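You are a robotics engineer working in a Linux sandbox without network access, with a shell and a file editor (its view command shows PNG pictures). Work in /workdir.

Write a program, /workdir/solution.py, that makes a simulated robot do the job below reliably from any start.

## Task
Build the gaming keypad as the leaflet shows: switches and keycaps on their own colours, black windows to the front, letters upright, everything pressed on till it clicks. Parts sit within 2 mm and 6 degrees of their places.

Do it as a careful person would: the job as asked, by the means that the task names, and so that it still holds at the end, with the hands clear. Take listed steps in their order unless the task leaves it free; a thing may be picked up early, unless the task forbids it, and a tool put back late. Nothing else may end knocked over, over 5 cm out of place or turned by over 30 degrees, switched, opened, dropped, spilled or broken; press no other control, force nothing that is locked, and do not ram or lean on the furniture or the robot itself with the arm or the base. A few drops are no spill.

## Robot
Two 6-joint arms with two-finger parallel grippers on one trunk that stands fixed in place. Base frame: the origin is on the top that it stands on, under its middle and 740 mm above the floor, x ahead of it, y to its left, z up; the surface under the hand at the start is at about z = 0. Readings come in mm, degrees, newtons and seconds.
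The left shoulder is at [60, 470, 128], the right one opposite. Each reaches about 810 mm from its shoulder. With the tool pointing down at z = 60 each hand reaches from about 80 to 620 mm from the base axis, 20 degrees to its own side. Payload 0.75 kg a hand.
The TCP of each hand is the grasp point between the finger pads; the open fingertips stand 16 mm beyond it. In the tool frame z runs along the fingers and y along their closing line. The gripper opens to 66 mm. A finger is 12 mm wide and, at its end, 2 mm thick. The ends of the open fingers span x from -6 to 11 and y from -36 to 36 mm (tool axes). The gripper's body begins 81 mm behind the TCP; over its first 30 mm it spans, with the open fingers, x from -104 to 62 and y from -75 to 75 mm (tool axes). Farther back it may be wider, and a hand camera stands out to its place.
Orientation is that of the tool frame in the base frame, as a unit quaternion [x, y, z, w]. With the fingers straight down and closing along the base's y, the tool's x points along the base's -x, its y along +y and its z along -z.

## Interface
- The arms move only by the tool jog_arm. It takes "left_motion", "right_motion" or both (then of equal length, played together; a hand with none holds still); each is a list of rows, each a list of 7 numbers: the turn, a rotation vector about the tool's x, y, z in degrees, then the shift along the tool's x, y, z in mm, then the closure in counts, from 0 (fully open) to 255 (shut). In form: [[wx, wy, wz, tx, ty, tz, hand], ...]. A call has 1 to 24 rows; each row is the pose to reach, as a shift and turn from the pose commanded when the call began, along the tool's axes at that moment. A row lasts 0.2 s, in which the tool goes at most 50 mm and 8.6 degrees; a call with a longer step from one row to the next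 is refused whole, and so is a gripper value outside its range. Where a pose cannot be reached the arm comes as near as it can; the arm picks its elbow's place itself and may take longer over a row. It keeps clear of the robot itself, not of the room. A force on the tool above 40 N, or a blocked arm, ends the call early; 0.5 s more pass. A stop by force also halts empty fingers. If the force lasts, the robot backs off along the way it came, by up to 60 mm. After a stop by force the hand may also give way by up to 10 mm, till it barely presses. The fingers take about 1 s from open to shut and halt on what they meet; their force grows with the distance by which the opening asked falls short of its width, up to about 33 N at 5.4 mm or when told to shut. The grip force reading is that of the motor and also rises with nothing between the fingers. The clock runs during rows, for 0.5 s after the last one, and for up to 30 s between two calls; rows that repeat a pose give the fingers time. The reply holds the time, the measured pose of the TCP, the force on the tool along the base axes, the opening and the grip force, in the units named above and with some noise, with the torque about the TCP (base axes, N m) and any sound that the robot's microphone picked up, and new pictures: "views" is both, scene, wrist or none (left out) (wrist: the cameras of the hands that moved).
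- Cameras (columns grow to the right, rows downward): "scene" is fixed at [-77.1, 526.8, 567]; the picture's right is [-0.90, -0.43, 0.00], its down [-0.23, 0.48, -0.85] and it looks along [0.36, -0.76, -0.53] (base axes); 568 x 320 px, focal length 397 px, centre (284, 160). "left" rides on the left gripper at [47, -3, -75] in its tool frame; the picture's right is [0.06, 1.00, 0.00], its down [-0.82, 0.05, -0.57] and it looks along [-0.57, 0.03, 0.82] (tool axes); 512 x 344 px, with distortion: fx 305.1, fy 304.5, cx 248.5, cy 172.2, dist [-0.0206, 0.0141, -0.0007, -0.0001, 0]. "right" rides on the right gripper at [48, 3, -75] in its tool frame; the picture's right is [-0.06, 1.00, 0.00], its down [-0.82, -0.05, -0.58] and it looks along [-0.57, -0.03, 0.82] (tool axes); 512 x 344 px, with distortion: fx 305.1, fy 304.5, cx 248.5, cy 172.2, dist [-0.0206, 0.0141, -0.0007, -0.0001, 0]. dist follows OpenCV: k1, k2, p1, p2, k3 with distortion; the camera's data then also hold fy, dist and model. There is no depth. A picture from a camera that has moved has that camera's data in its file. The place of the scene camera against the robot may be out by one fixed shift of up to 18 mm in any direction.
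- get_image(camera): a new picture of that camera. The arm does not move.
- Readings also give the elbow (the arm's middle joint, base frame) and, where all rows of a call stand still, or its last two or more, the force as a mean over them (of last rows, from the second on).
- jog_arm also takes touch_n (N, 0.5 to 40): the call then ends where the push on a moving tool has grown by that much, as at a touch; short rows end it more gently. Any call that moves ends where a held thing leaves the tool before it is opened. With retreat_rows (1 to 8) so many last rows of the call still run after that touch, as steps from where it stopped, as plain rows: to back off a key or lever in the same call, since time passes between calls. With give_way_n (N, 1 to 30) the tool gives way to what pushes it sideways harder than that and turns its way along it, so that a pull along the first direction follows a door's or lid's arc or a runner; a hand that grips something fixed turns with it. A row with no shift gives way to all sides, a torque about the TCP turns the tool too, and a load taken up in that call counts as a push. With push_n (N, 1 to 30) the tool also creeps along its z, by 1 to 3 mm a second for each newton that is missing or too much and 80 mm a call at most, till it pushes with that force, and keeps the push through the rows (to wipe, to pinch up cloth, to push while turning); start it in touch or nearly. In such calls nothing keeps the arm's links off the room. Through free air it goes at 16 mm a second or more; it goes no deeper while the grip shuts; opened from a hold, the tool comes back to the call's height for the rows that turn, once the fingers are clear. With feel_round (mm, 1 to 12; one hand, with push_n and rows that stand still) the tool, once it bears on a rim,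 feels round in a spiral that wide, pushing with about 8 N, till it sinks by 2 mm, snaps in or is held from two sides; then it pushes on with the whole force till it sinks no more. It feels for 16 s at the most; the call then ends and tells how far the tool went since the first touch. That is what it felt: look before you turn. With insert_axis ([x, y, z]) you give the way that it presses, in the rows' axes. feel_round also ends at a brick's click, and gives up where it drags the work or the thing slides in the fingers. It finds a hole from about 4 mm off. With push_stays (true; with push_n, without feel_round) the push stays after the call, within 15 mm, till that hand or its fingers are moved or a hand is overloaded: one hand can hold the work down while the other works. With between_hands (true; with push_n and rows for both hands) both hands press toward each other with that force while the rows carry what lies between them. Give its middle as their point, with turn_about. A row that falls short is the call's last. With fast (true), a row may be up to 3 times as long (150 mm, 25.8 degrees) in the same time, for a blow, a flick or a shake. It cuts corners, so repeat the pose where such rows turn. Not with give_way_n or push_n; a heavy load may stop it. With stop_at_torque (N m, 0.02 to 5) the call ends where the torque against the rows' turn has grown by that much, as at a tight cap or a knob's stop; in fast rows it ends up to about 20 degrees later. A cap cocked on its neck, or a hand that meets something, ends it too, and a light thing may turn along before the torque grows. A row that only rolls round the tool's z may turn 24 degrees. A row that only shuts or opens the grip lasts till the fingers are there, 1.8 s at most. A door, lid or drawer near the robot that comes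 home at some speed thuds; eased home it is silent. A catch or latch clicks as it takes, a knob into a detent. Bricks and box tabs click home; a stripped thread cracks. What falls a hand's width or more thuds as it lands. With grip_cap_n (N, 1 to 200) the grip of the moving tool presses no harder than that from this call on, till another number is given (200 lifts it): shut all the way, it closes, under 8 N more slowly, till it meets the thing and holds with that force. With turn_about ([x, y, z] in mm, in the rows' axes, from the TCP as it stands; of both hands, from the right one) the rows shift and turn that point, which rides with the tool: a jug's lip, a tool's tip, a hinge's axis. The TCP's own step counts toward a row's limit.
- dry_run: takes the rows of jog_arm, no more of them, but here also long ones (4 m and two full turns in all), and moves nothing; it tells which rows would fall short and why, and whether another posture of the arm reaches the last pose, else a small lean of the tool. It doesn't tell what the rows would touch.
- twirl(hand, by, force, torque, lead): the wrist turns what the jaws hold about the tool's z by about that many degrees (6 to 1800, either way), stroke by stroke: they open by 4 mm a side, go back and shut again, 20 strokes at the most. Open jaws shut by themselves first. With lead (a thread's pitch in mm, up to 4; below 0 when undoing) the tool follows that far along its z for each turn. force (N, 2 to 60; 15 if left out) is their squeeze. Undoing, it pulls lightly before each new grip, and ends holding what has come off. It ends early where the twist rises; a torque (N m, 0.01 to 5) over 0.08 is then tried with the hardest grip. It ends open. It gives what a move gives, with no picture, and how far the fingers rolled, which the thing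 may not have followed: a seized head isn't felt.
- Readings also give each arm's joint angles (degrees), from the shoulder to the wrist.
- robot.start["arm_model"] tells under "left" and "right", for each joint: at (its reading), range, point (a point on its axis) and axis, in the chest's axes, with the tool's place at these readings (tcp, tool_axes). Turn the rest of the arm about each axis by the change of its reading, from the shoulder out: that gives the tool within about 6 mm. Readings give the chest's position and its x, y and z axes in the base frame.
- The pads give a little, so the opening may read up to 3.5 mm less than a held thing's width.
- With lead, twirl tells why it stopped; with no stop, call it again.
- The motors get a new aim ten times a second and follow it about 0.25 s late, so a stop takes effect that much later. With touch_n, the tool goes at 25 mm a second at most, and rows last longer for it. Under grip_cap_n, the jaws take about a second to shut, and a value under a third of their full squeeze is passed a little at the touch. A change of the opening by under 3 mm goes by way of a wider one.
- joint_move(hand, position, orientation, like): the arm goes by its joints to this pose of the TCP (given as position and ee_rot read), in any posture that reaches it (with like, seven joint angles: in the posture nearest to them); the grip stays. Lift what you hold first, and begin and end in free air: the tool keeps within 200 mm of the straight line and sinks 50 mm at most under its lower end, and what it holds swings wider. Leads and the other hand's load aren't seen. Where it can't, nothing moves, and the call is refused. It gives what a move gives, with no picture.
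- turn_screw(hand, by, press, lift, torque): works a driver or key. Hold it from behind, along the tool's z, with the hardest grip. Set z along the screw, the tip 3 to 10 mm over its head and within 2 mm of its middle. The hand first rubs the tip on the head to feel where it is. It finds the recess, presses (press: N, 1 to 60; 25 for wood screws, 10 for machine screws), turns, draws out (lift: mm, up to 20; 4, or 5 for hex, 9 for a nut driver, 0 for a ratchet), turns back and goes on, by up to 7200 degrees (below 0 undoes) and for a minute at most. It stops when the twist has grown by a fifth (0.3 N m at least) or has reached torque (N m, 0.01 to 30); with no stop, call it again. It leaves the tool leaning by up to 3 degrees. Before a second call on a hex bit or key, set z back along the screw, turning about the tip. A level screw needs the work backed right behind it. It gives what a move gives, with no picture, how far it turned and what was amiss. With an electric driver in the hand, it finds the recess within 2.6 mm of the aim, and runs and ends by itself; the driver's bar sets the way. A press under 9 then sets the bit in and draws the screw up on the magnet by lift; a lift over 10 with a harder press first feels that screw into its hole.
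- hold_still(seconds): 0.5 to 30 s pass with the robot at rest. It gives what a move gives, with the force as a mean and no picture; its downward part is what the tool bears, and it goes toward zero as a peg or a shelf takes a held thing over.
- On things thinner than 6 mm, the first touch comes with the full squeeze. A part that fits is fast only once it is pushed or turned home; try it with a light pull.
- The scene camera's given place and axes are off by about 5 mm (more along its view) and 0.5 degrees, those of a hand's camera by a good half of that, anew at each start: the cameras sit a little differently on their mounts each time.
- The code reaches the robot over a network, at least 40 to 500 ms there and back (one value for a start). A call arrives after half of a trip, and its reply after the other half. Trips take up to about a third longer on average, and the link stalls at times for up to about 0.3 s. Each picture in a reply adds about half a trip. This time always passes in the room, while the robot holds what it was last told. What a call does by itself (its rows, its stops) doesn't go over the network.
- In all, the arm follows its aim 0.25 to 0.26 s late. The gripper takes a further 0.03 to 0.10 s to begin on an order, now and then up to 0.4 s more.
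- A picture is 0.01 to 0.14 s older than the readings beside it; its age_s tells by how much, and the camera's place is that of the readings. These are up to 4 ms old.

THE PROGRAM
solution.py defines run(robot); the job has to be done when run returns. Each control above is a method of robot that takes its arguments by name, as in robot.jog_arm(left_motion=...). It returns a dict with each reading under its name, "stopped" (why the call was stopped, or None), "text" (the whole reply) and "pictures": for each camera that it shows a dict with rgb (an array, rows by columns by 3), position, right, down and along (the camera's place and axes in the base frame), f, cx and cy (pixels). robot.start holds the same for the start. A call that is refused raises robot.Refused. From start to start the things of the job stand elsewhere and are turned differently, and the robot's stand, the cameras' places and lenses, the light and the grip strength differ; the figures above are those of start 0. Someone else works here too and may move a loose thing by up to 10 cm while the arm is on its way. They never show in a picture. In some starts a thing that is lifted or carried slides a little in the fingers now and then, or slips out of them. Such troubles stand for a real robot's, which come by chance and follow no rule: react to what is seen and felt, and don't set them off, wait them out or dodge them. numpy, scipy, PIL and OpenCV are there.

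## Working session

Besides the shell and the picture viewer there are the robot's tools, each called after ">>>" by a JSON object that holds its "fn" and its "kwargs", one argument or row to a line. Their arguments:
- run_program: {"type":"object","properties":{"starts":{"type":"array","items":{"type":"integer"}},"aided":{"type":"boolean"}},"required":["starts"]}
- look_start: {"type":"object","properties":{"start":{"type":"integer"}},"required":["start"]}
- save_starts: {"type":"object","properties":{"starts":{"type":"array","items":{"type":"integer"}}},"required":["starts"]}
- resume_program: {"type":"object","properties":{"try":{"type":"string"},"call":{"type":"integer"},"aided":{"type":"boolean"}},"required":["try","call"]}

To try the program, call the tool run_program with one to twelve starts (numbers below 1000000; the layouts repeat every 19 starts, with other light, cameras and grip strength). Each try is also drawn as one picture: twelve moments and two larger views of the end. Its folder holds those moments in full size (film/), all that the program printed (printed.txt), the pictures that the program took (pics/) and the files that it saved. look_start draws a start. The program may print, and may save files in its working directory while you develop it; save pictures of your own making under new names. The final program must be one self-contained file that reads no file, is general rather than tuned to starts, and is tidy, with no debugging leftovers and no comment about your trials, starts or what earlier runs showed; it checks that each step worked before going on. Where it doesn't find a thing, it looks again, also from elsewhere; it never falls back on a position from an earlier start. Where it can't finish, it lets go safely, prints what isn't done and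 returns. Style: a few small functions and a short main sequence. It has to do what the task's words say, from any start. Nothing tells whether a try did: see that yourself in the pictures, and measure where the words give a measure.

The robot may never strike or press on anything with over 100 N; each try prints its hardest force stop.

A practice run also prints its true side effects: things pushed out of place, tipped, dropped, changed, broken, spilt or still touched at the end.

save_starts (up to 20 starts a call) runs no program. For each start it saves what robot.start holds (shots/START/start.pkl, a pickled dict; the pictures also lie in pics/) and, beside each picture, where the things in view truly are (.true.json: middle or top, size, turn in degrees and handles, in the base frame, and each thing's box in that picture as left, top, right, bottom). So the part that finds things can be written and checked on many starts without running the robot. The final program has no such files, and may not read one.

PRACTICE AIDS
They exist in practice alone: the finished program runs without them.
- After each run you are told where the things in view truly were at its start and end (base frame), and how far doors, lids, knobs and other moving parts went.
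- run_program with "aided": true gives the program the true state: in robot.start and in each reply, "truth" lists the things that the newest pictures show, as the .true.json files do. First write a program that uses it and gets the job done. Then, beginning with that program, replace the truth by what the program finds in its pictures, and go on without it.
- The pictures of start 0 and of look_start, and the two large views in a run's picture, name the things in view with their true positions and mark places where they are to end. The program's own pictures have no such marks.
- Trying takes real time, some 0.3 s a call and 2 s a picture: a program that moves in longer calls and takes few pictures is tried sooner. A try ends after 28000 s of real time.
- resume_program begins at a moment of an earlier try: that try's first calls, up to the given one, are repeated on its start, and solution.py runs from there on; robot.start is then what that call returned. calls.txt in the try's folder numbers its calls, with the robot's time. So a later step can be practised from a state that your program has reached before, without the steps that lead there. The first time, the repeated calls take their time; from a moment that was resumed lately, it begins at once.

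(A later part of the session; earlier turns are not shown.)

```bash
cd /workdir; cat src/s4*.py
```

```text
# ---------------------------------------------------------------- the arms

JOINTS = [0, 1, 3, 4, 5, 6]
LEADS = np.array([[-0.25, -1.5, -0.65, -0.25, -0.25, -0.4],    # aim minus angle of each joint, on its way down
                  [0.25, 0.1, 0.2, 0.25, 0.25, 0.4]])          # and on its way up
STIFFNESS = np.array([3000, 3700, 3700, 1500, 1500, 800])      # N mm per degree
MOUNTS = {'left': pose([47.5, -2.85, -75.1], turn([-28.11, -26.44, 83.62])),
          'right': pose([47.5, 2.85, -75.2], turn([-26.89, -28.51, 90.21]))}
TRUNK = np.vstack([at_height(np.zeros((40, 2)), np.linspace(0, 400, 40)), at_height(disc(60), 25), at_height(disc(36), 62)])
PLINTH = np.vstack([at_height(disc(196, sides=60), z) for z in (20, 41, 62)])
MAX_REACH = 560
STRAIGHTEST = 20    # the elbow's least bend


class Setback(Exception):
    """A step did not go as planned."""


def fingertips(tool, width):
    return carry(tool, [[x, y * width / 2, 16] for x in (-3, 9) for y in (-1, 1)])


def body_room(tool, points):
    """How far the gripper's body and camera stay clear of these points."""
    x, y, z = carry(inv(tool), points).T
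    gaps = np.array([np.abs(x + 21) - 83, np.abs(y) - 75, z + 70])
    return (np.linalg.norm(gaps.clip(0), axis=0) + gaps.max(0).clip(None, 0)).min()


def finger_room(tool, width, points):
    """How far the fingers, open to this width, and the gap between them stay clear of these points."""
    x, y, z = carry(inv(tool), points).T
    back = 17 - z
    return np.max([np.abs(x - 3) - 6 - 0.3 * back, np.abs(y) - width / 2 - 2 - 0.45 * back, -back], axis=0).min()


class Chain:
    """The kinematics of an arm."""

    def __init__(self, start, side):
        model, chest = start['arm_model'][side], np.round(start['chest position'])
        self.at, self.range = np.array(model['at'])[JOINTS], np.array(model['range'])[JOINTS]
        self.points, self.axes = np.array(model['point'])[JOINTS] + chest, np.array(model['axis'])[JOINTS]
        self.axes /= np.linalg.norm(self.axes, axis=1)[:, None]
        self.home = pose(model['tcp'] + chest, Rotation.from_matrix(np.array(model['tool_axes']).T).as_matrix())

    def forward(self, q):
        """The tool's pose and its change for a degree of each joint."""
        T, points, axes = np.eye(4), [], []
        for point, axis, angle in zip(self.points, self.axes, q - self.at):
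            points.append(carry(T, point))
            axes.append(T[:3, :3] @ axis)
            R = turn(axis * angle)
            T = T @ pose(point - R @ point, R)
        T = T @ self.home
        return T, np.c_[np.radians(np.cross(axes, T[:3, 3] - points)), axes].T

    def inverse(self, T, q):
        for _ in range(40):
            reached, J = self.forward(q)
            miss = offset(T, reached)
            if np.abs(miss).max() < 1e-3:
                break
            step = np.linalg.solve(J.T @ J + 1e-4 * np.eye(6), J.T @ miss)
            q = q + step * min(1, 20 / np.abs(step).max())
        return q


class Arm:
    """One arm. Its joints are soft and read a little wrong: both are learnt and made up for."""

    def __init__(self, robot, side):
        self.robot, self.side, self.sign = robot, side, 1 if side == 'left' else -1
        self.chain, self.mount, self.gains = Chain(robot.start, side), MOUNTS[side], 1
        self.shoulder, self.limits = self.chain.points[0, :2], (self.chain.range + [4, -4]).T
        self.limits[0, 2] = STRAIGHTEST
        self.body, self.barred = np.vstack([TRUNK, PLINTH + [*self.shoulder, 0]]), []
        self.error, self.leads = np.zeros(6), LEADS.copy()
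        self.closure, self.clicked, self.parked, self.other = 0, False, False, None
        self.load, self.held = None, pose()
        self.read(robot.start)
        self.aim = self.q

    def read(self, reply):
        self.reply, self.width = reply, reply[self.side + '_width']
        T = pose(reply[self.side + '_position'], Rotation.from_quat(reply[self.side + '_ee_rot']).as_matrix())
        self.q = self.chain.inverse(T, np.array(reply[self.side + '_joint angles'])[JOINTS])
        self.listen(reply)

    def listen(self, reply):
        """A part snaps on, and may pop off again."""
        heard = str(reply.get('heard'))
        self.clicked = (self.clicked or 'snap' in heard) and 'pop' not in heard

    def tool_at(self, q):
        return self.chain.forward(q + self.error)[0]

    @property
    def tool(self):
        return self.tool_at(self.q)

    @property
    def carried(self):
        return self.tool @ self.held

    def distance(self, points):
        return np.linalg.norm(points[..., :2] - self.shoulder, axis=-1)

    def joints_for(self, T):
        x, y = T[:2, 3] - self.shoulder
        bearing = np.degrees(np.arctan2(y, x))
        guess = np.array([-self.sign * bearing, 10, 90, 0, 70, self.sign * (yaw_of(T @ DOWN) - bearing)])
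        return wrapped(self.chain.inverse(T, guess) - self.error).clip(*self.limits)

    def reaches(self, T):
        """Whether the tool can be at T, clear of the robot, with the elbow bent and no joint near its stop."""
        if (not 170 < self.distance(T[:3, 3]) < MAX_REACH + 30 or body_room(T, self.body) < 24
                or any((np.abs(offset(inv(other) @ T, pose())) < [12, 12, 60, 10, 10, 10]).all() for other in self.barred)):
            return False
        q = self.joints_for(T)
        return bool(np.abs(offset(T, self.tool_at(q))).max() < 0.1 and q[2] > 30 and q[4] > 12
                    and (np.abs(q - self.chain.range.mean(1)) < np.ptp(self.chain.range, axis=1) / 2 - 6).all())

    def lead(self, q, way):
        """How far each joint's aim has to be ahead for its sag and, going up (way 1) or down (-1), its friction."""
        down, up = self.leads - [[0, 0.0036 * (self.distance(self.tool_at(q)[:3, 3]) - 450), 0, 0, 0, 0], [0] * 6]
        return (up + down) / 2 + way * (up - down) / 2

    def play(self, aims, pace=None):
        """Aims the joints at these angles, with as many rows between them as it takes to keep to pace (mm a row)."""
        rows = []
        for last, aim in zip([self.aim, *aims], aims):
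            speeds = np.array([self.chain.forward(q)[1] @ (aim - last) for q in np.linspace(last, aim, 5)])
            count = np.linalg.norm(speeds.reshape(5, 2, 3), axis=2).max(0) / [pace or 40, 7.8]
            rows += list(np.linspace(last, aim, int(count.max()) + 2)[1:])
        for first in range(0, len(rows), 24):
            origin, batch = inv(self.chain.forward(self.aim)[0]), rows[first:first + 24]
            steps = [origin @ self.chain.forward(aim)[0] for aim in batch]
            motion = [[*turn_of(T[:3, :3]).tolist(), *T[:3, 3].tolist(), self.closure] for T in steps]
            try:
                self.read(self.robot.jog_arm(**{self.side + '_motion': motion}))
            except self.robot.Refused as why:
                raise Setback(why)
            self.aim = self.q if self.reply['stopped'] else batch[-1]
            if self.reply['stopped']:
                raise Setback(self.reply['stopped'])
            if self.load and self.width < 4:
                raise Setback('it has slipped out of the fingers')

    def follow(self, stops, pace, learn=0.4):
        """Takes the joints through these angles, and learns from how far they fall short."""
        aims, q, way = [], self.q, np.zeros(6)
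        for stop in stops:
            way, q = np.where(np.abs(stop - q) > 0.08, np.sign(stop - q), way), stop
            aims.append(q + self.lead(q, way))
        last = aims[-2] if len(aims) > 1 else self.aim
        share = min(1, 1.2 * pace / (np.linalg.norm(offset(self.tool_at(last), self.tool_at(aims[-1]))) + 1e-6))
        self.play(aims[:-1] + [aims[-1] + (last - aims[-1]) * share * left for left in (0.7, 0.25, 0, 0)], pace)
        short, goal = q - self.q, self.tool_at(q)
        if 'out of reach' in self.reply['text'] and np.linalg.norm(offset(goal, self.tool)[:3]) > 5:
            self.aim = self.q + self.lead(self.q, 0)
            self.barred += [goal] * int(apart(goal, self.tool) < 60)
            raise Setback(f'the {self.side} arm cannot get there')
        if learn and np.abs(short).max() > 2.5:
            self.aim = self.q + self.lead(self.q, way)
        else:
            self.leads += learn * short.clip(-0.6, 0.6) * [way < 0, way > 0]
            middle, band = self.leads.mean(0), (self.leads[1] - self.leads[0]) / (LEADS[1] - LEADS[0])
            self.leads = middle + (LEADS - LEADS.mean(0)) * band.clip(0.3, 2)

    def go(self, *goals, pace=15, learn=0):
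        self.follow([self.joints_for(T) for T in goals], pace, learn)

    def lowest(self, q):
        """How far down the fingers and their load come at these joint angles."""
        tool = self.tool_at(q)
        corners = carry(tool @ self.held, SHAPES[self.load].corners) if self.load else tool[:3, 3]
        return np.vstack([corners, fingertips(tool, self.width)])[:, 2].min()

    def travel(self, goal, height, pace=40):
        """Takes the tool to a far pose: up till all of it clears this height, wide of the trunk, and down again."""
        ends = [self.tool, goal]
        if apart(*ends) < 25 and np.abs(offset(*ends)[3:]).max() < 20:
            return self.follow([self.joints_for(goal)], min(pace, 20))
        rises = np.array([max(0, height + 22 - T[2, 3]) for T in ends])
        swings = [max(0, 150 - T[0, 3]) * (abs(T[1, 3]) < 170) / self.distance(T[:3, 3]) for T in ends]
        for _ in range(3):
            first, last = (self.joints_for(raised(T, rise)) for T, rise in zip(ends, rises))
            stops = [first, *(q - np.degrees([swing, 0, 0, 0, 0, 0]) for q, swing in zip((first, last), swings)), last]
            rises = rises + max(0, height - min(map(self.lowest, np.vstack(np.linspace(stops[:-1], stops[1:], 9)))))
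        stops.append(self.joints_for(goal))
        self.follow([q for q, last in zip(stops, [self.q, *stops]) if np.abs(q - last).max() > 0.01], pace)

    def creep(self, goal, within):
        """Comes down on a pose slowly and from one side, so that friction acts the same way each time."""
        axis = -goal[:3, 2]
        above, aside = (self.joints_for(pose(axis * rise) @ goal) for rise in (12, 22))
        for attempt in range(4):
            start = [self.joints_for(pose(axis * 12) @ self.tool)] * int(axis @ offset(self.tool, goal)[:3] < 10)
            self.follow([*start, aside + [0.5, 0, 0, 0.7, 0, 1], above, self.joints_for(goal)], 7, 0.75)
            if (np.abs(carry(inv(goal), self.tool[:3, 3])) < np.array(within) * (1 + 0.25 * attempt)).all():
                break

    def touch_down(self, most):
        """Goes on down in small steps till the tool is lightly borne. Returns whether it is."""
        free = self.reply[self.side + '_wrist_force'][2]
        for _ in range(most // 2):
            self.play([self.aim + self.joints_for(raised(self.tool, -2)) - self.q] * 2)
            if self.reply[self.side + '_wrist_force'][2] > free + 4.5:
                return True
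        return False

    def bear(self, force):
        """Pushes along the fingers with this force (N) from where the tool is."""
        T, J = self.chain.forward(self.q + self.error)
        self.play([self.q + self.lead(self.q, 0) + np.degrees(J[:3].T @ T[:3, 2] * force) / STIFFNESS], 3 if force else 8)

    def rise(self, height):
        """Goes straight up till the fingers and their load clear this height."""
        if self.lowest(self.q) < height - 5:
            self.go(raised(self.tool, height + 5 - self.lowest(self.q)), pace=25)

    def back_off(self, distance):
        self.go(self.tool @ pose([0, 0, -distance]), pace=12)

    def set_opening(self, width):
        self.closure = int(np.clip(255 * (1 - width / 66), 0, 255))

    def grip(self, width):
        self.set_opening(width)
        self.play([self.aim])

    def park(self):
        if not self.parked:
            self.travel(level(230, 330 * self.sign, 200, -40 * self.sign) @ DOWN, 130)
            self.parked = True

    def set_out(self, goal, height):
        """Travels, with open fingers if they are empty, the other arm being out of the way."""
        self.other.park()
        self.parked = False
        if apart(self.tool, goal) > 25:
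            self.rise(height)
        self.set_opening(0 if self.load else 66)
        self.travel(goal, height)

    def shoot(self):
        reply = self.robot.get_image(camera=self.side)
        self.listen(reply)
        return reply['pictures'][self.side], self.q, self.width

    def view(self, shot):
        picture, q, width = shot
        tool = self.tool_at(q)
        return View(picture, tool @ self.mount, [(hand_shape(width), tool)], self.gains)

    def look(self):
        return self.view(self.shoot())
```

```bash
cd /workdir; cat src/s5*.py
```

```text
# ---------------------------------------------------------------- getting one's bearings

def in_area(points):
    return (points[..., 0] > 0) & (points[..., 0] < 450) & (np.abs(points[..., 1]) < 420)


def find_mount(arm, shots):
    """Where the camera sits on the hand, from the open fingers in its pictures."""
    steps = []
    for picture, _, width in shots:
        view, fingers = View(picture, arm.mount), Shape(finger_faces(width, False))
        sight = view.fit(fingers, view.slide(fingers, pose(), 30).pose, [4, 4, 4, 0.3, 0.3, 0.3], prior=pose(),
                         reaches=(12, 8, 5, 3, 2))
        steps.append(offset(sight.pose, pose()))
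    return inv(moved(pose(), np.median(steps, axis=0))) @ arm.mount


def white_balance(views):
    """The gains that bring white halfway between the cool table and the warm board."""
    colours = []
    for view in views:
        pixels = pixels_of(view.open)[::7]
        u, v = pixels[in_area(view.on_level(pixels, 0))].T
        colours.append(cv2.blur(view.rgb, (5, 5))[v, u])
    rgb = np.vstack(colours)
    rgb = rgb[(rgb.min(1) > 0.55 * rgb.max(1)) & (rgb.min(1) > 50) & (rgb.max(1) < 245)]
    warm = warmth(rgb) > np.percentile(warmth(rgb), [10, 90]).mean()
    white = np.median(rgb[warm], axis=0) + np.median(rgb[~warm], axis=0)
    return white.mean() / white


def board_pixels(view):
    """The pixels that show the board, and those on its rim."""
    rgb = blurred(view.rgb, 1.2)
    warm, plain = warmth(rgb), view.open & (rgb.min(-1) > 0.65 * rgb.max(-1)) & (rgb.min(-1) > 55)
    board, table = (grown(grown(plain & (sign * warm > 0.03), -4), 4) for sign in (1, -1))
    rim = (warm > 0) & grown(warm <= 0, 1) & grown(board, 5) & grown(table, 5) & view.open
    return [pixels[in_area(view.on_level(pixels, 6))] for pixels in (pixels_of(board), pixels_of(rim)[::3])]


def over_board(board, points):
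    """How far inside the board's rim these points lie."""
    return (BOARD / 2 - np.abs(carry(inv(board), points)[..., :2])).min(-1)


def find_board(shots):
    """The board's pose. Its rim also tells by how much the joints of both arms read wrong."""
    grid, rims = np.zeros((120, 220), bool), []
    for arm in shots:
        for shot in shots[arm]:
            view = arm.view(shot)
            board, rim = board_pixels(view)
            grid[tuple((view.on_level(board, 6)[:, :2] // 4 + [0, 110]).astype(int).T)] = True
            rims.append((arm, shot[1], view, rim))
    cells = np.argwhere(grown(grown(grown(grid, 2), -8), 6)) * 4.0 + [2, -438]
    if len(cells) < 2000:
        raise Setback('the board is not to be seen')
    along = np.linalg.eigh(np.cov(cells.T))[1][:, 1]

    def misses(x, scale):
        board, gaps = level(x[0], x[1], 0, x[2]), []
        for arm, error in zip(shots, x[3:].reshape(2, 6)):
            arm.error = error
        for arm, q, view, rim in rims:
            view.eye = arm.tool_at(q) @ arm.mount
            gaps.extend(np.maximum(*(over_board(board, view.on_level(rim, z)) for z in (1, 6))))
        return np.r_[np.sign(gaps) * scale * np.sqrt(np.log1p(np.square(gaps) / scale ** 2)),
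                     x[3:] * np.tile([4, 4, 4, 2, 2, 2], 2)]

    x = np.r_[np.percentile(cells, [3, 97], axis=0).mean(0), np.degrees(np.arctan2(*along[::-1])) % 180 - 180, [0] * 12]
    for scale in (15, 4, 1.5):
        x = least_squares(misses, x, args=(scale,), max_nfev=15).x
    if np.median(np.abs(misses(x, 1.5))) > 1:
        raise Setback('the rim of the board is unclear')
    return level(x[0], x[1], 0, x[2])


# ---------------------------------------------------------------- finding the parts

SMALL = [name for name in ORDER if name != 'frame']
GRID = np.insert(np.mgrid[0:450:1.5, -420:420:1.5].transpose(1, 2, 0), 2, 10, axis=2)
CLEAR = (np.hypot(GRID[..., 0], GRID[..., 1]) > 68) & (np.hypot(GRID[..., 0] - 60, np.abs(GRID[..., 1]) - 470) > 150)

LOOSE = (5, 5, 2, 5, 5, 10)
ASKEW = [(25, 0), (50, 0), (30, 45), (60, 45), (72, 0), (95, 45), (125, 0), (130, 45), (152, 0)]    # tilt and roll
HOLE = Shape([(at_height(disc(6)[::-1], 0), 'dark', np.zeros(3))], 0.7)
UPENDED = pose([0, 0, 14.6], turn([180, 0, 0]))
FOOT = at_height(np.vstack([disc(d, sides=40) for d in (40, 70, 100)]), 45)
LEAFLET = np.array([[x, 95 + 0.73 * z, z] for x in range(-300, 301, 12) for z in range(0, 270, 12)])  # in the board's axes
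RESTS = at_height(np.mgrid[-66:67:6, 20:69:6].reshape(2, -1).T, 13)


def spots(view):
    """The pixels at which something small stands out from what lies round it."""
    odd = np.abs((view.smooth + 20) / (view.ground + 20) - 1).max(-1)
    pixels = view.project(GRID).astype(np.float32)
    near = np.linalg.norm(GRID - view.eye[:3, 3], axis=-1) < 1.75 * view.eye[2, 3] + 30
    odd = cv2.remap((ramp(odd, 0.03, 0.2) * view.open).astype(np.float32), pixels, None, cv2.INTER_LINEAR) * near
    peaks = blurred(odd, 4) - blurred(odd, 12)
    return pixels[(peaks == cv2.dilate(peaks, np.ones((9, 9)))) & (peaks > 0.17) & near & CLEAR]


def names_at(view, pixel, radius):
    """The small parts whose colour shows round a pixel."""
    patch = cv2.getRectSubPix(view.rgb, (2 * radius + 1,) * 2, tuple(map(float, pixel)))
    shares = {colour: likeness(patch, colour).mean() for colour in COLOURS}
    shares['white'] = shares['knob'] = (shares['white'] - 0.7) * (np.median(patch) > 65)
    return [name for name in SMALL if shares[name.split()[0]] > 0.06]


def lying_at(view, name, pixel, floor, tilt, yaws, roll=0):
    """The poses of a small part, rolled about its own z and then tilted, whose middle shows at a pixel."""
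    T = pose(R=turn([tilt, 0, 0])) @ level(*-SHAPES[name].middle, roll)
    middle = view.on_level(pixel, floor - carry(T, SHAPES[name].corners)[:, 2].min())
    return [level(*middle, yaw) @ T for yaw in yaws]


def best_spin(view, name, T):
    """The best sight of a switch or cap among its quarter turns. Tipped ones are rare, and white ones not dark."""
    sights = []
    for spin in (0, 90, 180, 270):
        sight = view.fit(SHAPES[name], T @ level(0, 0, 0, spin), (1, 1, 0.5, 2, 2, 3), view.known, reaches=(3, 2))
        look, light = view.resemblance(SHAPES[name], sight.pose)
        doubt = 0.1 * (tilt_of(T) > 50) + 0.6 * ramp(light, 0.85, 0.55) * ('white' in name)
        sights.append(sight._replace(look=look - doubt))
    return max(sights, key=lambda sight: sight.trust)


def find_key(view, name, pixel, floor, tipped, askew):
    """The best sight of a switch or cap at a pixel: upright, tipped on its side or head, or askew against something."""
    families = [[(0, 0)]] + tipped * [[(95, 0)], [(180, 0)]] + askew * [ASKEW[:4], ASKEW[4:]]
    sights, reach = [], 2 * int(6 * view.scale(view.on_level(pixel, floor)))
    for family in families:
        guesses = [T for tilt, roll in family for T in lying_at(view, name, pixel, floor, tilt, range(0, 360, 15), roll)]
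        sight = view.best(SHAPES[name], guesses, reach, LOOSE, view.known, tries=3 + len(family))
        sights.append(best_spin(view, name, sight.pose) if sight.score > 0.3 else sight)
    return max(sights, key=lambda sight: sight.trust)


def find_knob(view, bench, pixel, floor, tipped):
    """The best sight of the knob at a pixel: upright, leaning off a step or on its side. Its outline counts most."""
    shape, scale = SHAPES['knob'], view.scale(view.on_level(pixel, floor))
    guesses = [(T, 1) for T in lying_at(view, 'knob', pixel, floor, 0, [0])]
    if tipped:
        guesses += [(T, 1) for T in lying_at(view, 'knob', pixel, floor, 90, range(0, 180, 15))]
        guesses += [(T, 6) for T in lying_at(view, 'knob', pixel, floor, 25, range(0, 360, 30))
                    if np.diff(bench.floor(carry(T, [[0, 0, 55], [0, 0, -40]]))) > 0]
    sights = [view.best(shape, [T], 2 * int(8 * scale), (5, 5, 2, tilt, tilt, 8), view.known) for T, tilt in guesses]
    sights = [sight._replace(look=view.resemblance(shape, sight.pose)[0])
              for sight in sorted(sights, key=lambda sight: -sight.score - sight.rim)[:4]]
    last = bench.last.get('knob', pose())
    sight = max(sights, key=lambda sight: sight.score + sight.rim + 0.5 * sight.look
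                + 0.1 * (sight.pose[:3, 2] @ last[:3, 2]) ** 8 - 0.04 * ramp(tilt_of(sight.pose), 5, 15))
    look = (0.05 + 0.35 * sight.look + 0.7 * sight.rim + 0.18 * ramp(scale, 1.3, 2.3)) * (sight.look > 0)
    return sight._replace(pose=hole_down(view, sight.pose, last), look=look)


def hole_down(view, T, last):
    """The knob's pose with its z away from the hole. Where neither end shows, it is taken to lie as it last did."""
    toward = carry(inv(T), view.eye[:3, 3]) - SHAPES['knob'].middle
    if abs(toward[2]) < 0.25 * np.linalg.norm(toward):
        return T if T[:3, 2] @ last[:3, 2] >= 0 else T @ UPENDED
    T = T @ UPENDED if toward[2] > 0 else T
    return T if view.fit(HOLE, T, (0.5,) * 6, reaches=(3, 2)).score > 0.45 else T @ UPENDED


def slabs(view, tone, z):
    """The poses that the case or the frame may have, from patches of its colour at height z."""
    mask = grown(grown((likeness(view.rgb, tone) > 0.5) & view.open, 4), -4)
    count, labels = cv2.connectedComponents(mask.astype(np.uint8))
    poses = []
    for label in np.flatnonzero(np.bincount(labels.ravel()) > 300)[1:]:
        points = view.on_level(pixels_of(labels == label), z)
        middle, size, angle = cv2.minAreaRect(points[:, :2].astype(np.float32))
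        for quarter in range(4):
            missing = CASE - (size[::-1] if quarter % 2 else size)
            if in_area(np.array(middle)) and missing.min() > -25 and missing[0] < 95 and missing[1] < 28:
                shifts = [[0] if gap < 12 else [-gap / 2, gap / 2] for gap in missing]
                poses += [level(*middle, z, angle + 90 * quarter) @ pose([x, y, 0]) for x in shifts[0] for y in shifts[1]]
    return poses


class Bench:
    """What is known of the things on the table."""

    def __init__(self, board):
        self.board, self.site = board, None
        self.built, self.keypad = [], SHAPES['case']
        self.places, self.merits, self.last = {}, {}, {}
        self.glimpses, self.mirages, self.pictures = [], [], 0

    def shape(self, name):
        return self.keypad if name == 'case' else SHAPES[name]

    def add(self, name):
        self.built.append(name)
        self.keypad = keypad_shape(self.built)

    def put(self, name, T, merit=1):
        self.places[name], self.merits[name], self.last[name] = T, merit, T

    def forget(self, name):
        return self.places.pop(name, None)

    def doubt(self, name):
        """Forgets where a thing is, and for a while will be slower to believe that it is there."""
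        self.mirages.append((name, self.places.pop(name, self.last[name]), self.pictures))

    def suspicion(self, name, T):
        return sum(0.25 * 0.9 ** (self.pictures - when) for other, place, when in self.mirages
                   if name == other and apart(T, place) < 12)

    def borne_out(self, name, T, view):
        """Whether a picture from elsewhere has also hinted at a small part in this pose."""
        return any(name == other and apart(T, place) < 12 and T[:3, 2] @ place[:3, 2] > 0.94
                   and np.linalg.norm(offset(view.eye, eye)[:3]) > 40 for other, place, eye in self.glimpses)

    def points(self, but):
        """Points on all the things but one. A case that is lost from sight may still be where it was."""
        places = {name: self.last[name] for name in self.last if name != but and name in ('case', *self.places)}
        return np.vstack([np.zeros((1, 3)), *(carry(T, self.shape(name).points) for name, T in places.items())])

    def obstacles(self, but):
        return np.vstack([self.points(but), FOOT, carry(self.board, LEAFLET)])

    def travel_height(self):
        return self.points(None)[:, 2].max() + 20

    def on_slab(self, name, points, margin=0):
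        return name in self.places and (np.abs(carry(inv(self.places[name]), points)[..., :2]) < CASE / 2 + margin).all(-1)

    def floor(self, points, but=None):
        """The height of what lies under these points: the table, the board, the frame or the case."""
        heights = 6.0 * (over_board(self.board, points) > 0)
        for name, top in (('case', 7.5 * ('frame' in self.built)), ('frame', 7.5)):
            if name != but and name in self.places:
                heights = np.where(self.on_slab(name, points), self.places[name][2, 3] + top, heights)
        return heights

    def note(self, name, T, merit):
        """Takes T as a thing's place, unless a better sight stands against it."""
        rivals = [other for other, place in self.places.items()
                  if other == name or name in SMALL and other in SMALL and apart(T, place) < 10]
        if in_area(T[:3, 3]) and all(self.merits[other] < merit for other in rivals):
            for other in rivals:
                self.forget(other)
            self.put(name, T, merit)

    def see_slab(self, view, name):
        top = 7.5 * (name == 'frame' or 'frame' in self.built)
        heights = [20 + top] if name == 'case' else [21, 10, 33, 44]
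        guesses = [raised(T, -top) for z in heights for T in slabs(view, 'purple' if top else 'gold', z)]
        guesses += [self.last[name]] if name in self.last else []
        sight = view.best(self.shape(name), guesses, 20, (10, 10, 3, 3, 3, 6))
        on_leaflet = carry(inv(self.board), sight.pose[:3, 3])[1] > LEAFLET[0, 1]
        if sight.count > 100 and sight.score > 0.42 + 0.2 * on_leaflet + self.suspicion(name, sight.pose):
            self.note(name, sight.pose, sight.weight / 10)
            return [(self.shape(name), sight.pose)]
        return []

    def see_small(self, view, pixel, wanted):
        """Finds out what shows at a pixel. The wanted part is also looked for tipped over, and on the keypad."""
        point = view.on_level(pixel, 25)
        aloft = any(self.on_slab(name, point, 3) for name in ('case', 'frame'))
        crowded = any(self.on_slab(name, point, 22) for name in ('case', 'frame'))
        point = point if aloft else view.on_level(pixel, 10)
        names = [name for name in names_at(view, pixel, int(7 * view.scale(point))) if name not in self.built]
        if not names or aloft and wanted not in names:
            return []
        floor = float(self.floor(point))
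        sights = {name: find_knob(view, self, pixel, floor, name == wanted) if name == 'knob'
                  else find_key(view, name, pixel, floor, name == wanted, name == wanted and crowded) for name in names}
        name = max(sights, key=lambda name: sights[name].trust)
        T, trust = sights[name].pose, sights[name].trust
        if name == wanted and trust > 0.62:
            self.glimpses.append((name, T, view.eye))
        if trust - self.suspicion(name, T) < (0.68 if name == wanted and self.borne_out(name, T, view) else 0.85):
            return []
        self.note(name, T, trust + 0.15 * ramp(view.scale(point), 1.1, 2.3))
        return [(SHAPES[name], T)]

    def observe(self, view, wanted=None):
        """Notes where the things in a picture are: all of them, or the wanted one and its neighbours."""
        self.pictures += 1
        self.merits = {name: 0.98 * merit for name, merit in self.merits.items()}
        hand, frame = view.cover, [] if 'frame' in self.built else self.see_slab(view, 'frame')
        view.cover = frame + hand
        view.known, view.cover = self.see_slab(view, 'case') + frame, hand
        pixels, seen = list(spots(view)), []
        if wanted in SMALL and wanted in self.last:
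            middle = carry(self.last[wanted], [SHAPES[wanted].middle])
            pixels = list(view.project(middle))[:int(view.shown(middle))] + pixels
        for pixel in pixels:
            near = wanted in self.places and carry(self.places[wanted], self.shape(wanted).corners)
            if near is False or np.linalg.norm(near - view.on_level(pixel, 10), axis=1).min() < 65:
                seen += self.see_small(view, pixel, wanted)
        if seen and wanted in SMALL and wanted not in self.places:
            self.see_beside(view, seen, wanted)

    def see_beside(self, view, seen, wanted):
        """Looks for the wanted part right beside those that were seen, which stood out as one with it."""
        view.known += seen
        del view.ground
        for pixel in spots(view):
            if 11 < min(apart(pose(view.on_level(pixel, 10)), T) for _, T in seen) < 32:
                self.see_small(view, pixel, wanted)
```

```bash
cd /workdir; cat src/s6*.py
```

```text
# ---------------------------------------------------------------- planning

LEANS = (-42, 30)    # how far the hand may lean before its body nears the table
CHANCE = np.random.default_rng(0)


class Grasp(NamedTuple):
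    cost: float
    arm: Arm
    part: np.ndarray
    tool: np.ndarray
    opening: float
    direct: bool    # whether it needs no new grip on the way


def lean_of(T):
    """By how much a pose is turned from upright about its own y."""
    return np.degrees(np.arctan2(-T[2, 0], T[2, 2]))


def hold_for(name, spin, lean=0, along=0):
    """The tool's pose in the axes of a thing that it grips."""
    kind = kind_of(name)
    return (level(along, 0, kind.middle, spin) @ pose(R=turn([0, lean, 0]))
            @ pose([3, 0, 16 + kind.tip - kind.middle]) @ DOWN)


def middle_of(name, T):
    return carry(T, [0, 0, kind_of(name).middle])


def span_of(name, hold):
    """How wide a thing is between the fingers."""
    return np.ptp(carry(inv(hold), SHAPES[name].corners)[:, 1])


def slant_of(name, hold):
    """By how much that differs from its width across its flats. Held on a slant, it may turn as the fingers shut."""
    return abs(span_of(name, hold) - span_of(name, pose()))


def stands_free(bench, T, tool, opening):
    """Whether a small part stands upright on a floor that the open fingers will also come down on."""
    own, *tips = over_board(bench.board, np.vstack([T[:3, 3], fingertips(tool, opening)]))
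    return (max(tilt_of(T), tilt_of(tool @ DOWN)) < 1 and bench.floor(T[:3, 3]) <= 6
            and (own > 9 and max(tips) > 3 or max(tips) < -3))


def strain(arms, *points):
    """How hard it is for the better of these arms to reach all of these points."""
    reach = np.min([np.max(np.broadcast_arrays(*map(arm.distance, points)), axis=0) for arm in arms], axis=0)
    return np.interp(reach, [480, MAX_REACH, MAX_REACH + 20, 900], [0, 12, 100, 200])


def sits_well(name, hold):
    """Whether a part that is held like this can be pressed on, with the fingers clear of its neighbours."""
    kind, misses = kind_of(name), [offset(hold, hold_for(name, spin)) for spin in (0, 180)]
    return any((np.abs(miss) < [5, 4, 4, 8, 12, 12]).all() and kind.seat + kind.tip + miss[2] > 0.2 for miss in misses)


def drawbacks(arms, bench, name, places, yaw):
    """For each of these places, how poorly a thing would stand there and how hard it would be to go on."""
    half, overhang, gap = (10, -4, 14) if name in SMALL else (CASE / 2, 6, 5)
    spin = level(0, 0, 0, yaw)
    points = places[:, None] + carry(spin, at_height(np.mgrid[-1:1:11j, -1:1:5j].reshape(2, -1).T * half, 0))
    inside = over_board(bench.board, points)
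    others = np.vstack([bench.obstacles(name), carry(bench.board, RESTS)])
    room = cKDTree(others[:, :2]).query(points[..., :2], distance_upper_bound=40)[0].min(1)
    cost = (600 * ramp(np.maximum(inside.min(1) + overhang, -inside.max(1) - gap), 2, -2)
            + np.interp(room, [6, 15, 35], [900, 60, 0]) + np.interp(places[:, 0], [104, 108, 120], [600, 30, 0]))
    if name != 'case':
        return cost + (strain(arms, places, bench.last['case'][:3, 3] + seat_of(name)[:3, 3] @ bench.last['case'][:3, :3].T)
                       + 0.1 * np.linalg.norm(places - bench.last[name][:3, 3], axis=1))
    for part in ORDER[len(bench.built):]:
        seats = places + carry(spin, seat_of(part)[:3, 3])
        cost += strain(arms, seats, *[bench.last[part][:3, 3]] if part in bench.last else [])
    return cost + 0.1 * abs(wrapped(yaw + 90))


def resting_places(arms, bench, name):
    """Poses in which a thing may be stood, with their costs, the best first."""
    places = at_height(np.mgrid[100:330:5, -300:301:10].reshape(2, -1).T, 0)
    places[:, 2] = 6.0 * (over_board(bench.board, places) > 0) - bench.shape(name).corners[:, 2].min()
    yaws = yaw_of(bench.board) + np.array([0, 180, 90, -90])
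    costs = np.array([drawbacks(arms, bench, name, places, yaw) + 3 * k for k, yaw in enumerate(yaws)])
    for k, j in zip(*np.unravel_index(np.argsort(costs, axis=None), costs.shape)):
        yield costs[k, j], level(*places[j], yaws[k])


def well_placed(arms, bench):
    """Whether the case stands flat and about as handy for both arms as it can."""
    T = bench.places['case']
    if bench.site is None or apart(T, bench.site) > 6 or np.abs(offset(T, bench.site)[3:]).max() > 4:
        least, bench.site = next(resting_places(arms, bench, 'case'))
        if tilt_of(T) > 5 or drawbacks(arms, bench, 'case', T[None, :3, 3], yaw_of(T))[0] > least + 50:
            return False
        bench.site = level(*T[:2, 3], bench.floor(T[:3, 3], 'case') - bench.keypad.corners[:, 2].min(), yaw_of(T))
    return True


def square_holds(bench, name):
    """The ways to put the fingers flat on a thing's sides: a cost, the thing's pose and the hold."""
    T = bench.places[name]
    poses = [levelled(T) if name in SMALL and tilt_of(T) < 12 else T]
    if name == 'knob':
        first = np.degrees(np.arctan2(T[2, 1], T[2, 0])) if tilt_of(T) >= 12 else -yaw_of(T)
        poses = [poses[0] @ level(0, 0, 0, first + spin) for spin in range(0, 360, 15)]
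    spins = range(0, 360, 90 if name in SMALL and name != 'knob' else 180)
    for T, spin, along in product(poses, spins, [0] if name in SMALL else [0, -30, 30, -50, 50]):
        F = T @ level(0, 0, 0, spin)
        best = np.clip(lean_of(F), *LEANS)
        for lean in np.unique(np.clip(best + np.arange(-50, 51, 25), *LEANS)) if abs(F[2, 1]) < 0.45 else []:
            cost = 100 * abs(F[2, 1]) + 2 * abs(lean - best) + max(lean, 0) + abs(along)
            yield cost, T, hold_for(name, spin, lean - lean_of(F), along)


def rough_holds(bench, name):
    """The same for upright fingers across a small part, however it lies."""
    T = bench.places[name]
    for yaw, depth in product(range(0, 360, 15), (11, 7, 3) if name in SMALL else ()):
        hold = inv(T) @ level(*middle_of(name, T), yaw) @ pose([3, 0, 16 - depth]) @ DOWN
        yield 175 - 5 * depth + 8 * slant_of(name, hold), T, hold


def fit_fingers(bench, name, T, hold, others):
    """Suits a hold to the floor and the neighbours. Returns a cost, the tool's pose and the opening."""
    corners, span, options = carry(T, bench.shape(name).corners), span_of(name, hold), []
    floors = bench.floor(corners, name)
    gap = (corners[:, 2] - floors).min() if floors.max() <= 6 else 0
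    for play in (18, 12, 7):
        tips = fingertips(T @ hold, span + play)
        rise = max(0, (bench.floor(tips, name) + gap + 1.2 - tips[:, 2]).max())
        room = finger_room(raised(T @ hold, rise), span + play, others)
        options.append((np.interp(room, [-6, 0, 4], [500, 130, 0]) + 3 * rise ** 2 - play, rise, span + play))
    cost, rise, opening = min(options)
    tool = raised(T @ hold, rise)
    return cost + np.interp(body_room(tool, others), [-30, 0, 15], [400, 100, 0]), tool, opening


def alike(grasp, other):
    return other is not None and grasp.arm is other.arm and (np.abs(offset(grasp.tool, other.tool)) < 16).all()


def choose_grasp(arms, bench, name, whim, begun=None):
    """The best way to take hold of a thing, with a liking for one that is begun.

    With whim, chance has a say in a new one, so that what has failed is not repeated.
    """
    others, grasps = bench.obstacles(name), []
    others = others[np.linalg.norm(others - bench.places[name][:3, 3], axis=1) < 300]
    for cost, T, hold in (*square_holds(bench, name), *rough_holds(bench, name)):
        tightness, tool, opening = fit_fingers(bench, name, T, hold, others)
        cost += tightness + whim * CHANCE.normal() * (begun is None)
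        goal = (bench.site if name == 'case' else bench.places['case'] @ seat_of(name)) @ hold
        for arm in filter(lambda arm: arm.reaches(tool), arms):
            direct = (name == 'case' or sits_well(name, inv(T) @ tool)) and arm.reaches(goal)
            onward = strain([arm], tool[:3, 3], goal[:3, 3]) if direct else 130 + strain([arm], tool[:3, 3])
            way = min(np.abs(arm.joints_for(tool) - arm.q).max(), 100)
            grasps.append(Grasp(cost + onward + 0.15 * way, arm, T, tool, opening, direct))
    if not grasps:
        bench.doubt(name)
        raise Setback(f'no hand can reach the {name}')
    return min(grasps, key=lambda grasp: grasp.cost - (50 + 3 * whim) * alike(grasp, begun))


def choose_shelf(arms, bench, arm):
    """The tool's pose in which an arm stands its load on a free spot, as upright as the hand can lean."""
    name, others = arm.load, bench.obstacles(arm.load)
    corners = bench.shape(name).corners
    for _, T in islice(resting_places(arms, bench, name), 1500):
        hand = T @ inv(arm.held) @ DOWN
        yaw, lean = np.degrees(np.arctan2(-hand[0, 1], hand[1, 1])), np.clip(lean_of(hand), *LEANS)
        tool = level(0, 0, 0, yaw) @ pose(R=turn([0, lean, 0])) @ DOWN
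        lowest = np.vstack([carry(tool @ arm.held, corners), fingertips(tool, arm.width)])[:, 2].min()
        shift = T[:3, 3] - middle_of(name, tool @ arm.held)
        tool = pose([*shift[:2], carry(T, corners)[:, 2].min() - lowest]) @ tool
        if arm.reaches(tool) and body_room(tool, others) > 10:
            return tool
    raise Setback(f'there is no free spot for the {name}')


def lookouts(arms, bench, name):
    """Arms and poses from which to look for a thing: round its last place first, then all over the table."""
    last = bench.last.get(name, bench.board)[:2, 3]
    grid = sorted(np.mgrid[70:331:130, -325:326:130].reshape(2, -1).T, key=lambda point: np.linalg.norm(point - last))
    rounds = [([last] * 3, 150), (grid, 150), ([last] * 3 + grid, 110)]
    for count, (points, height) in enumerate(rounds):
        for k, point in enumerate(points):
            for yaw in np.roll([0, 180, 90, -90], -k - count):
                T = level(*point, height, yaw) @ pose([-0.4 * height, 0, 0]) @ DOWN
                arm = min(arms, key=lambda arm: arm.distance(T[:3, 3]))
                if arm.reaches(T) and body_room(T, carry(bench.board, LEAFLET)) > 15:
                    yield arm, T
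                    break
```

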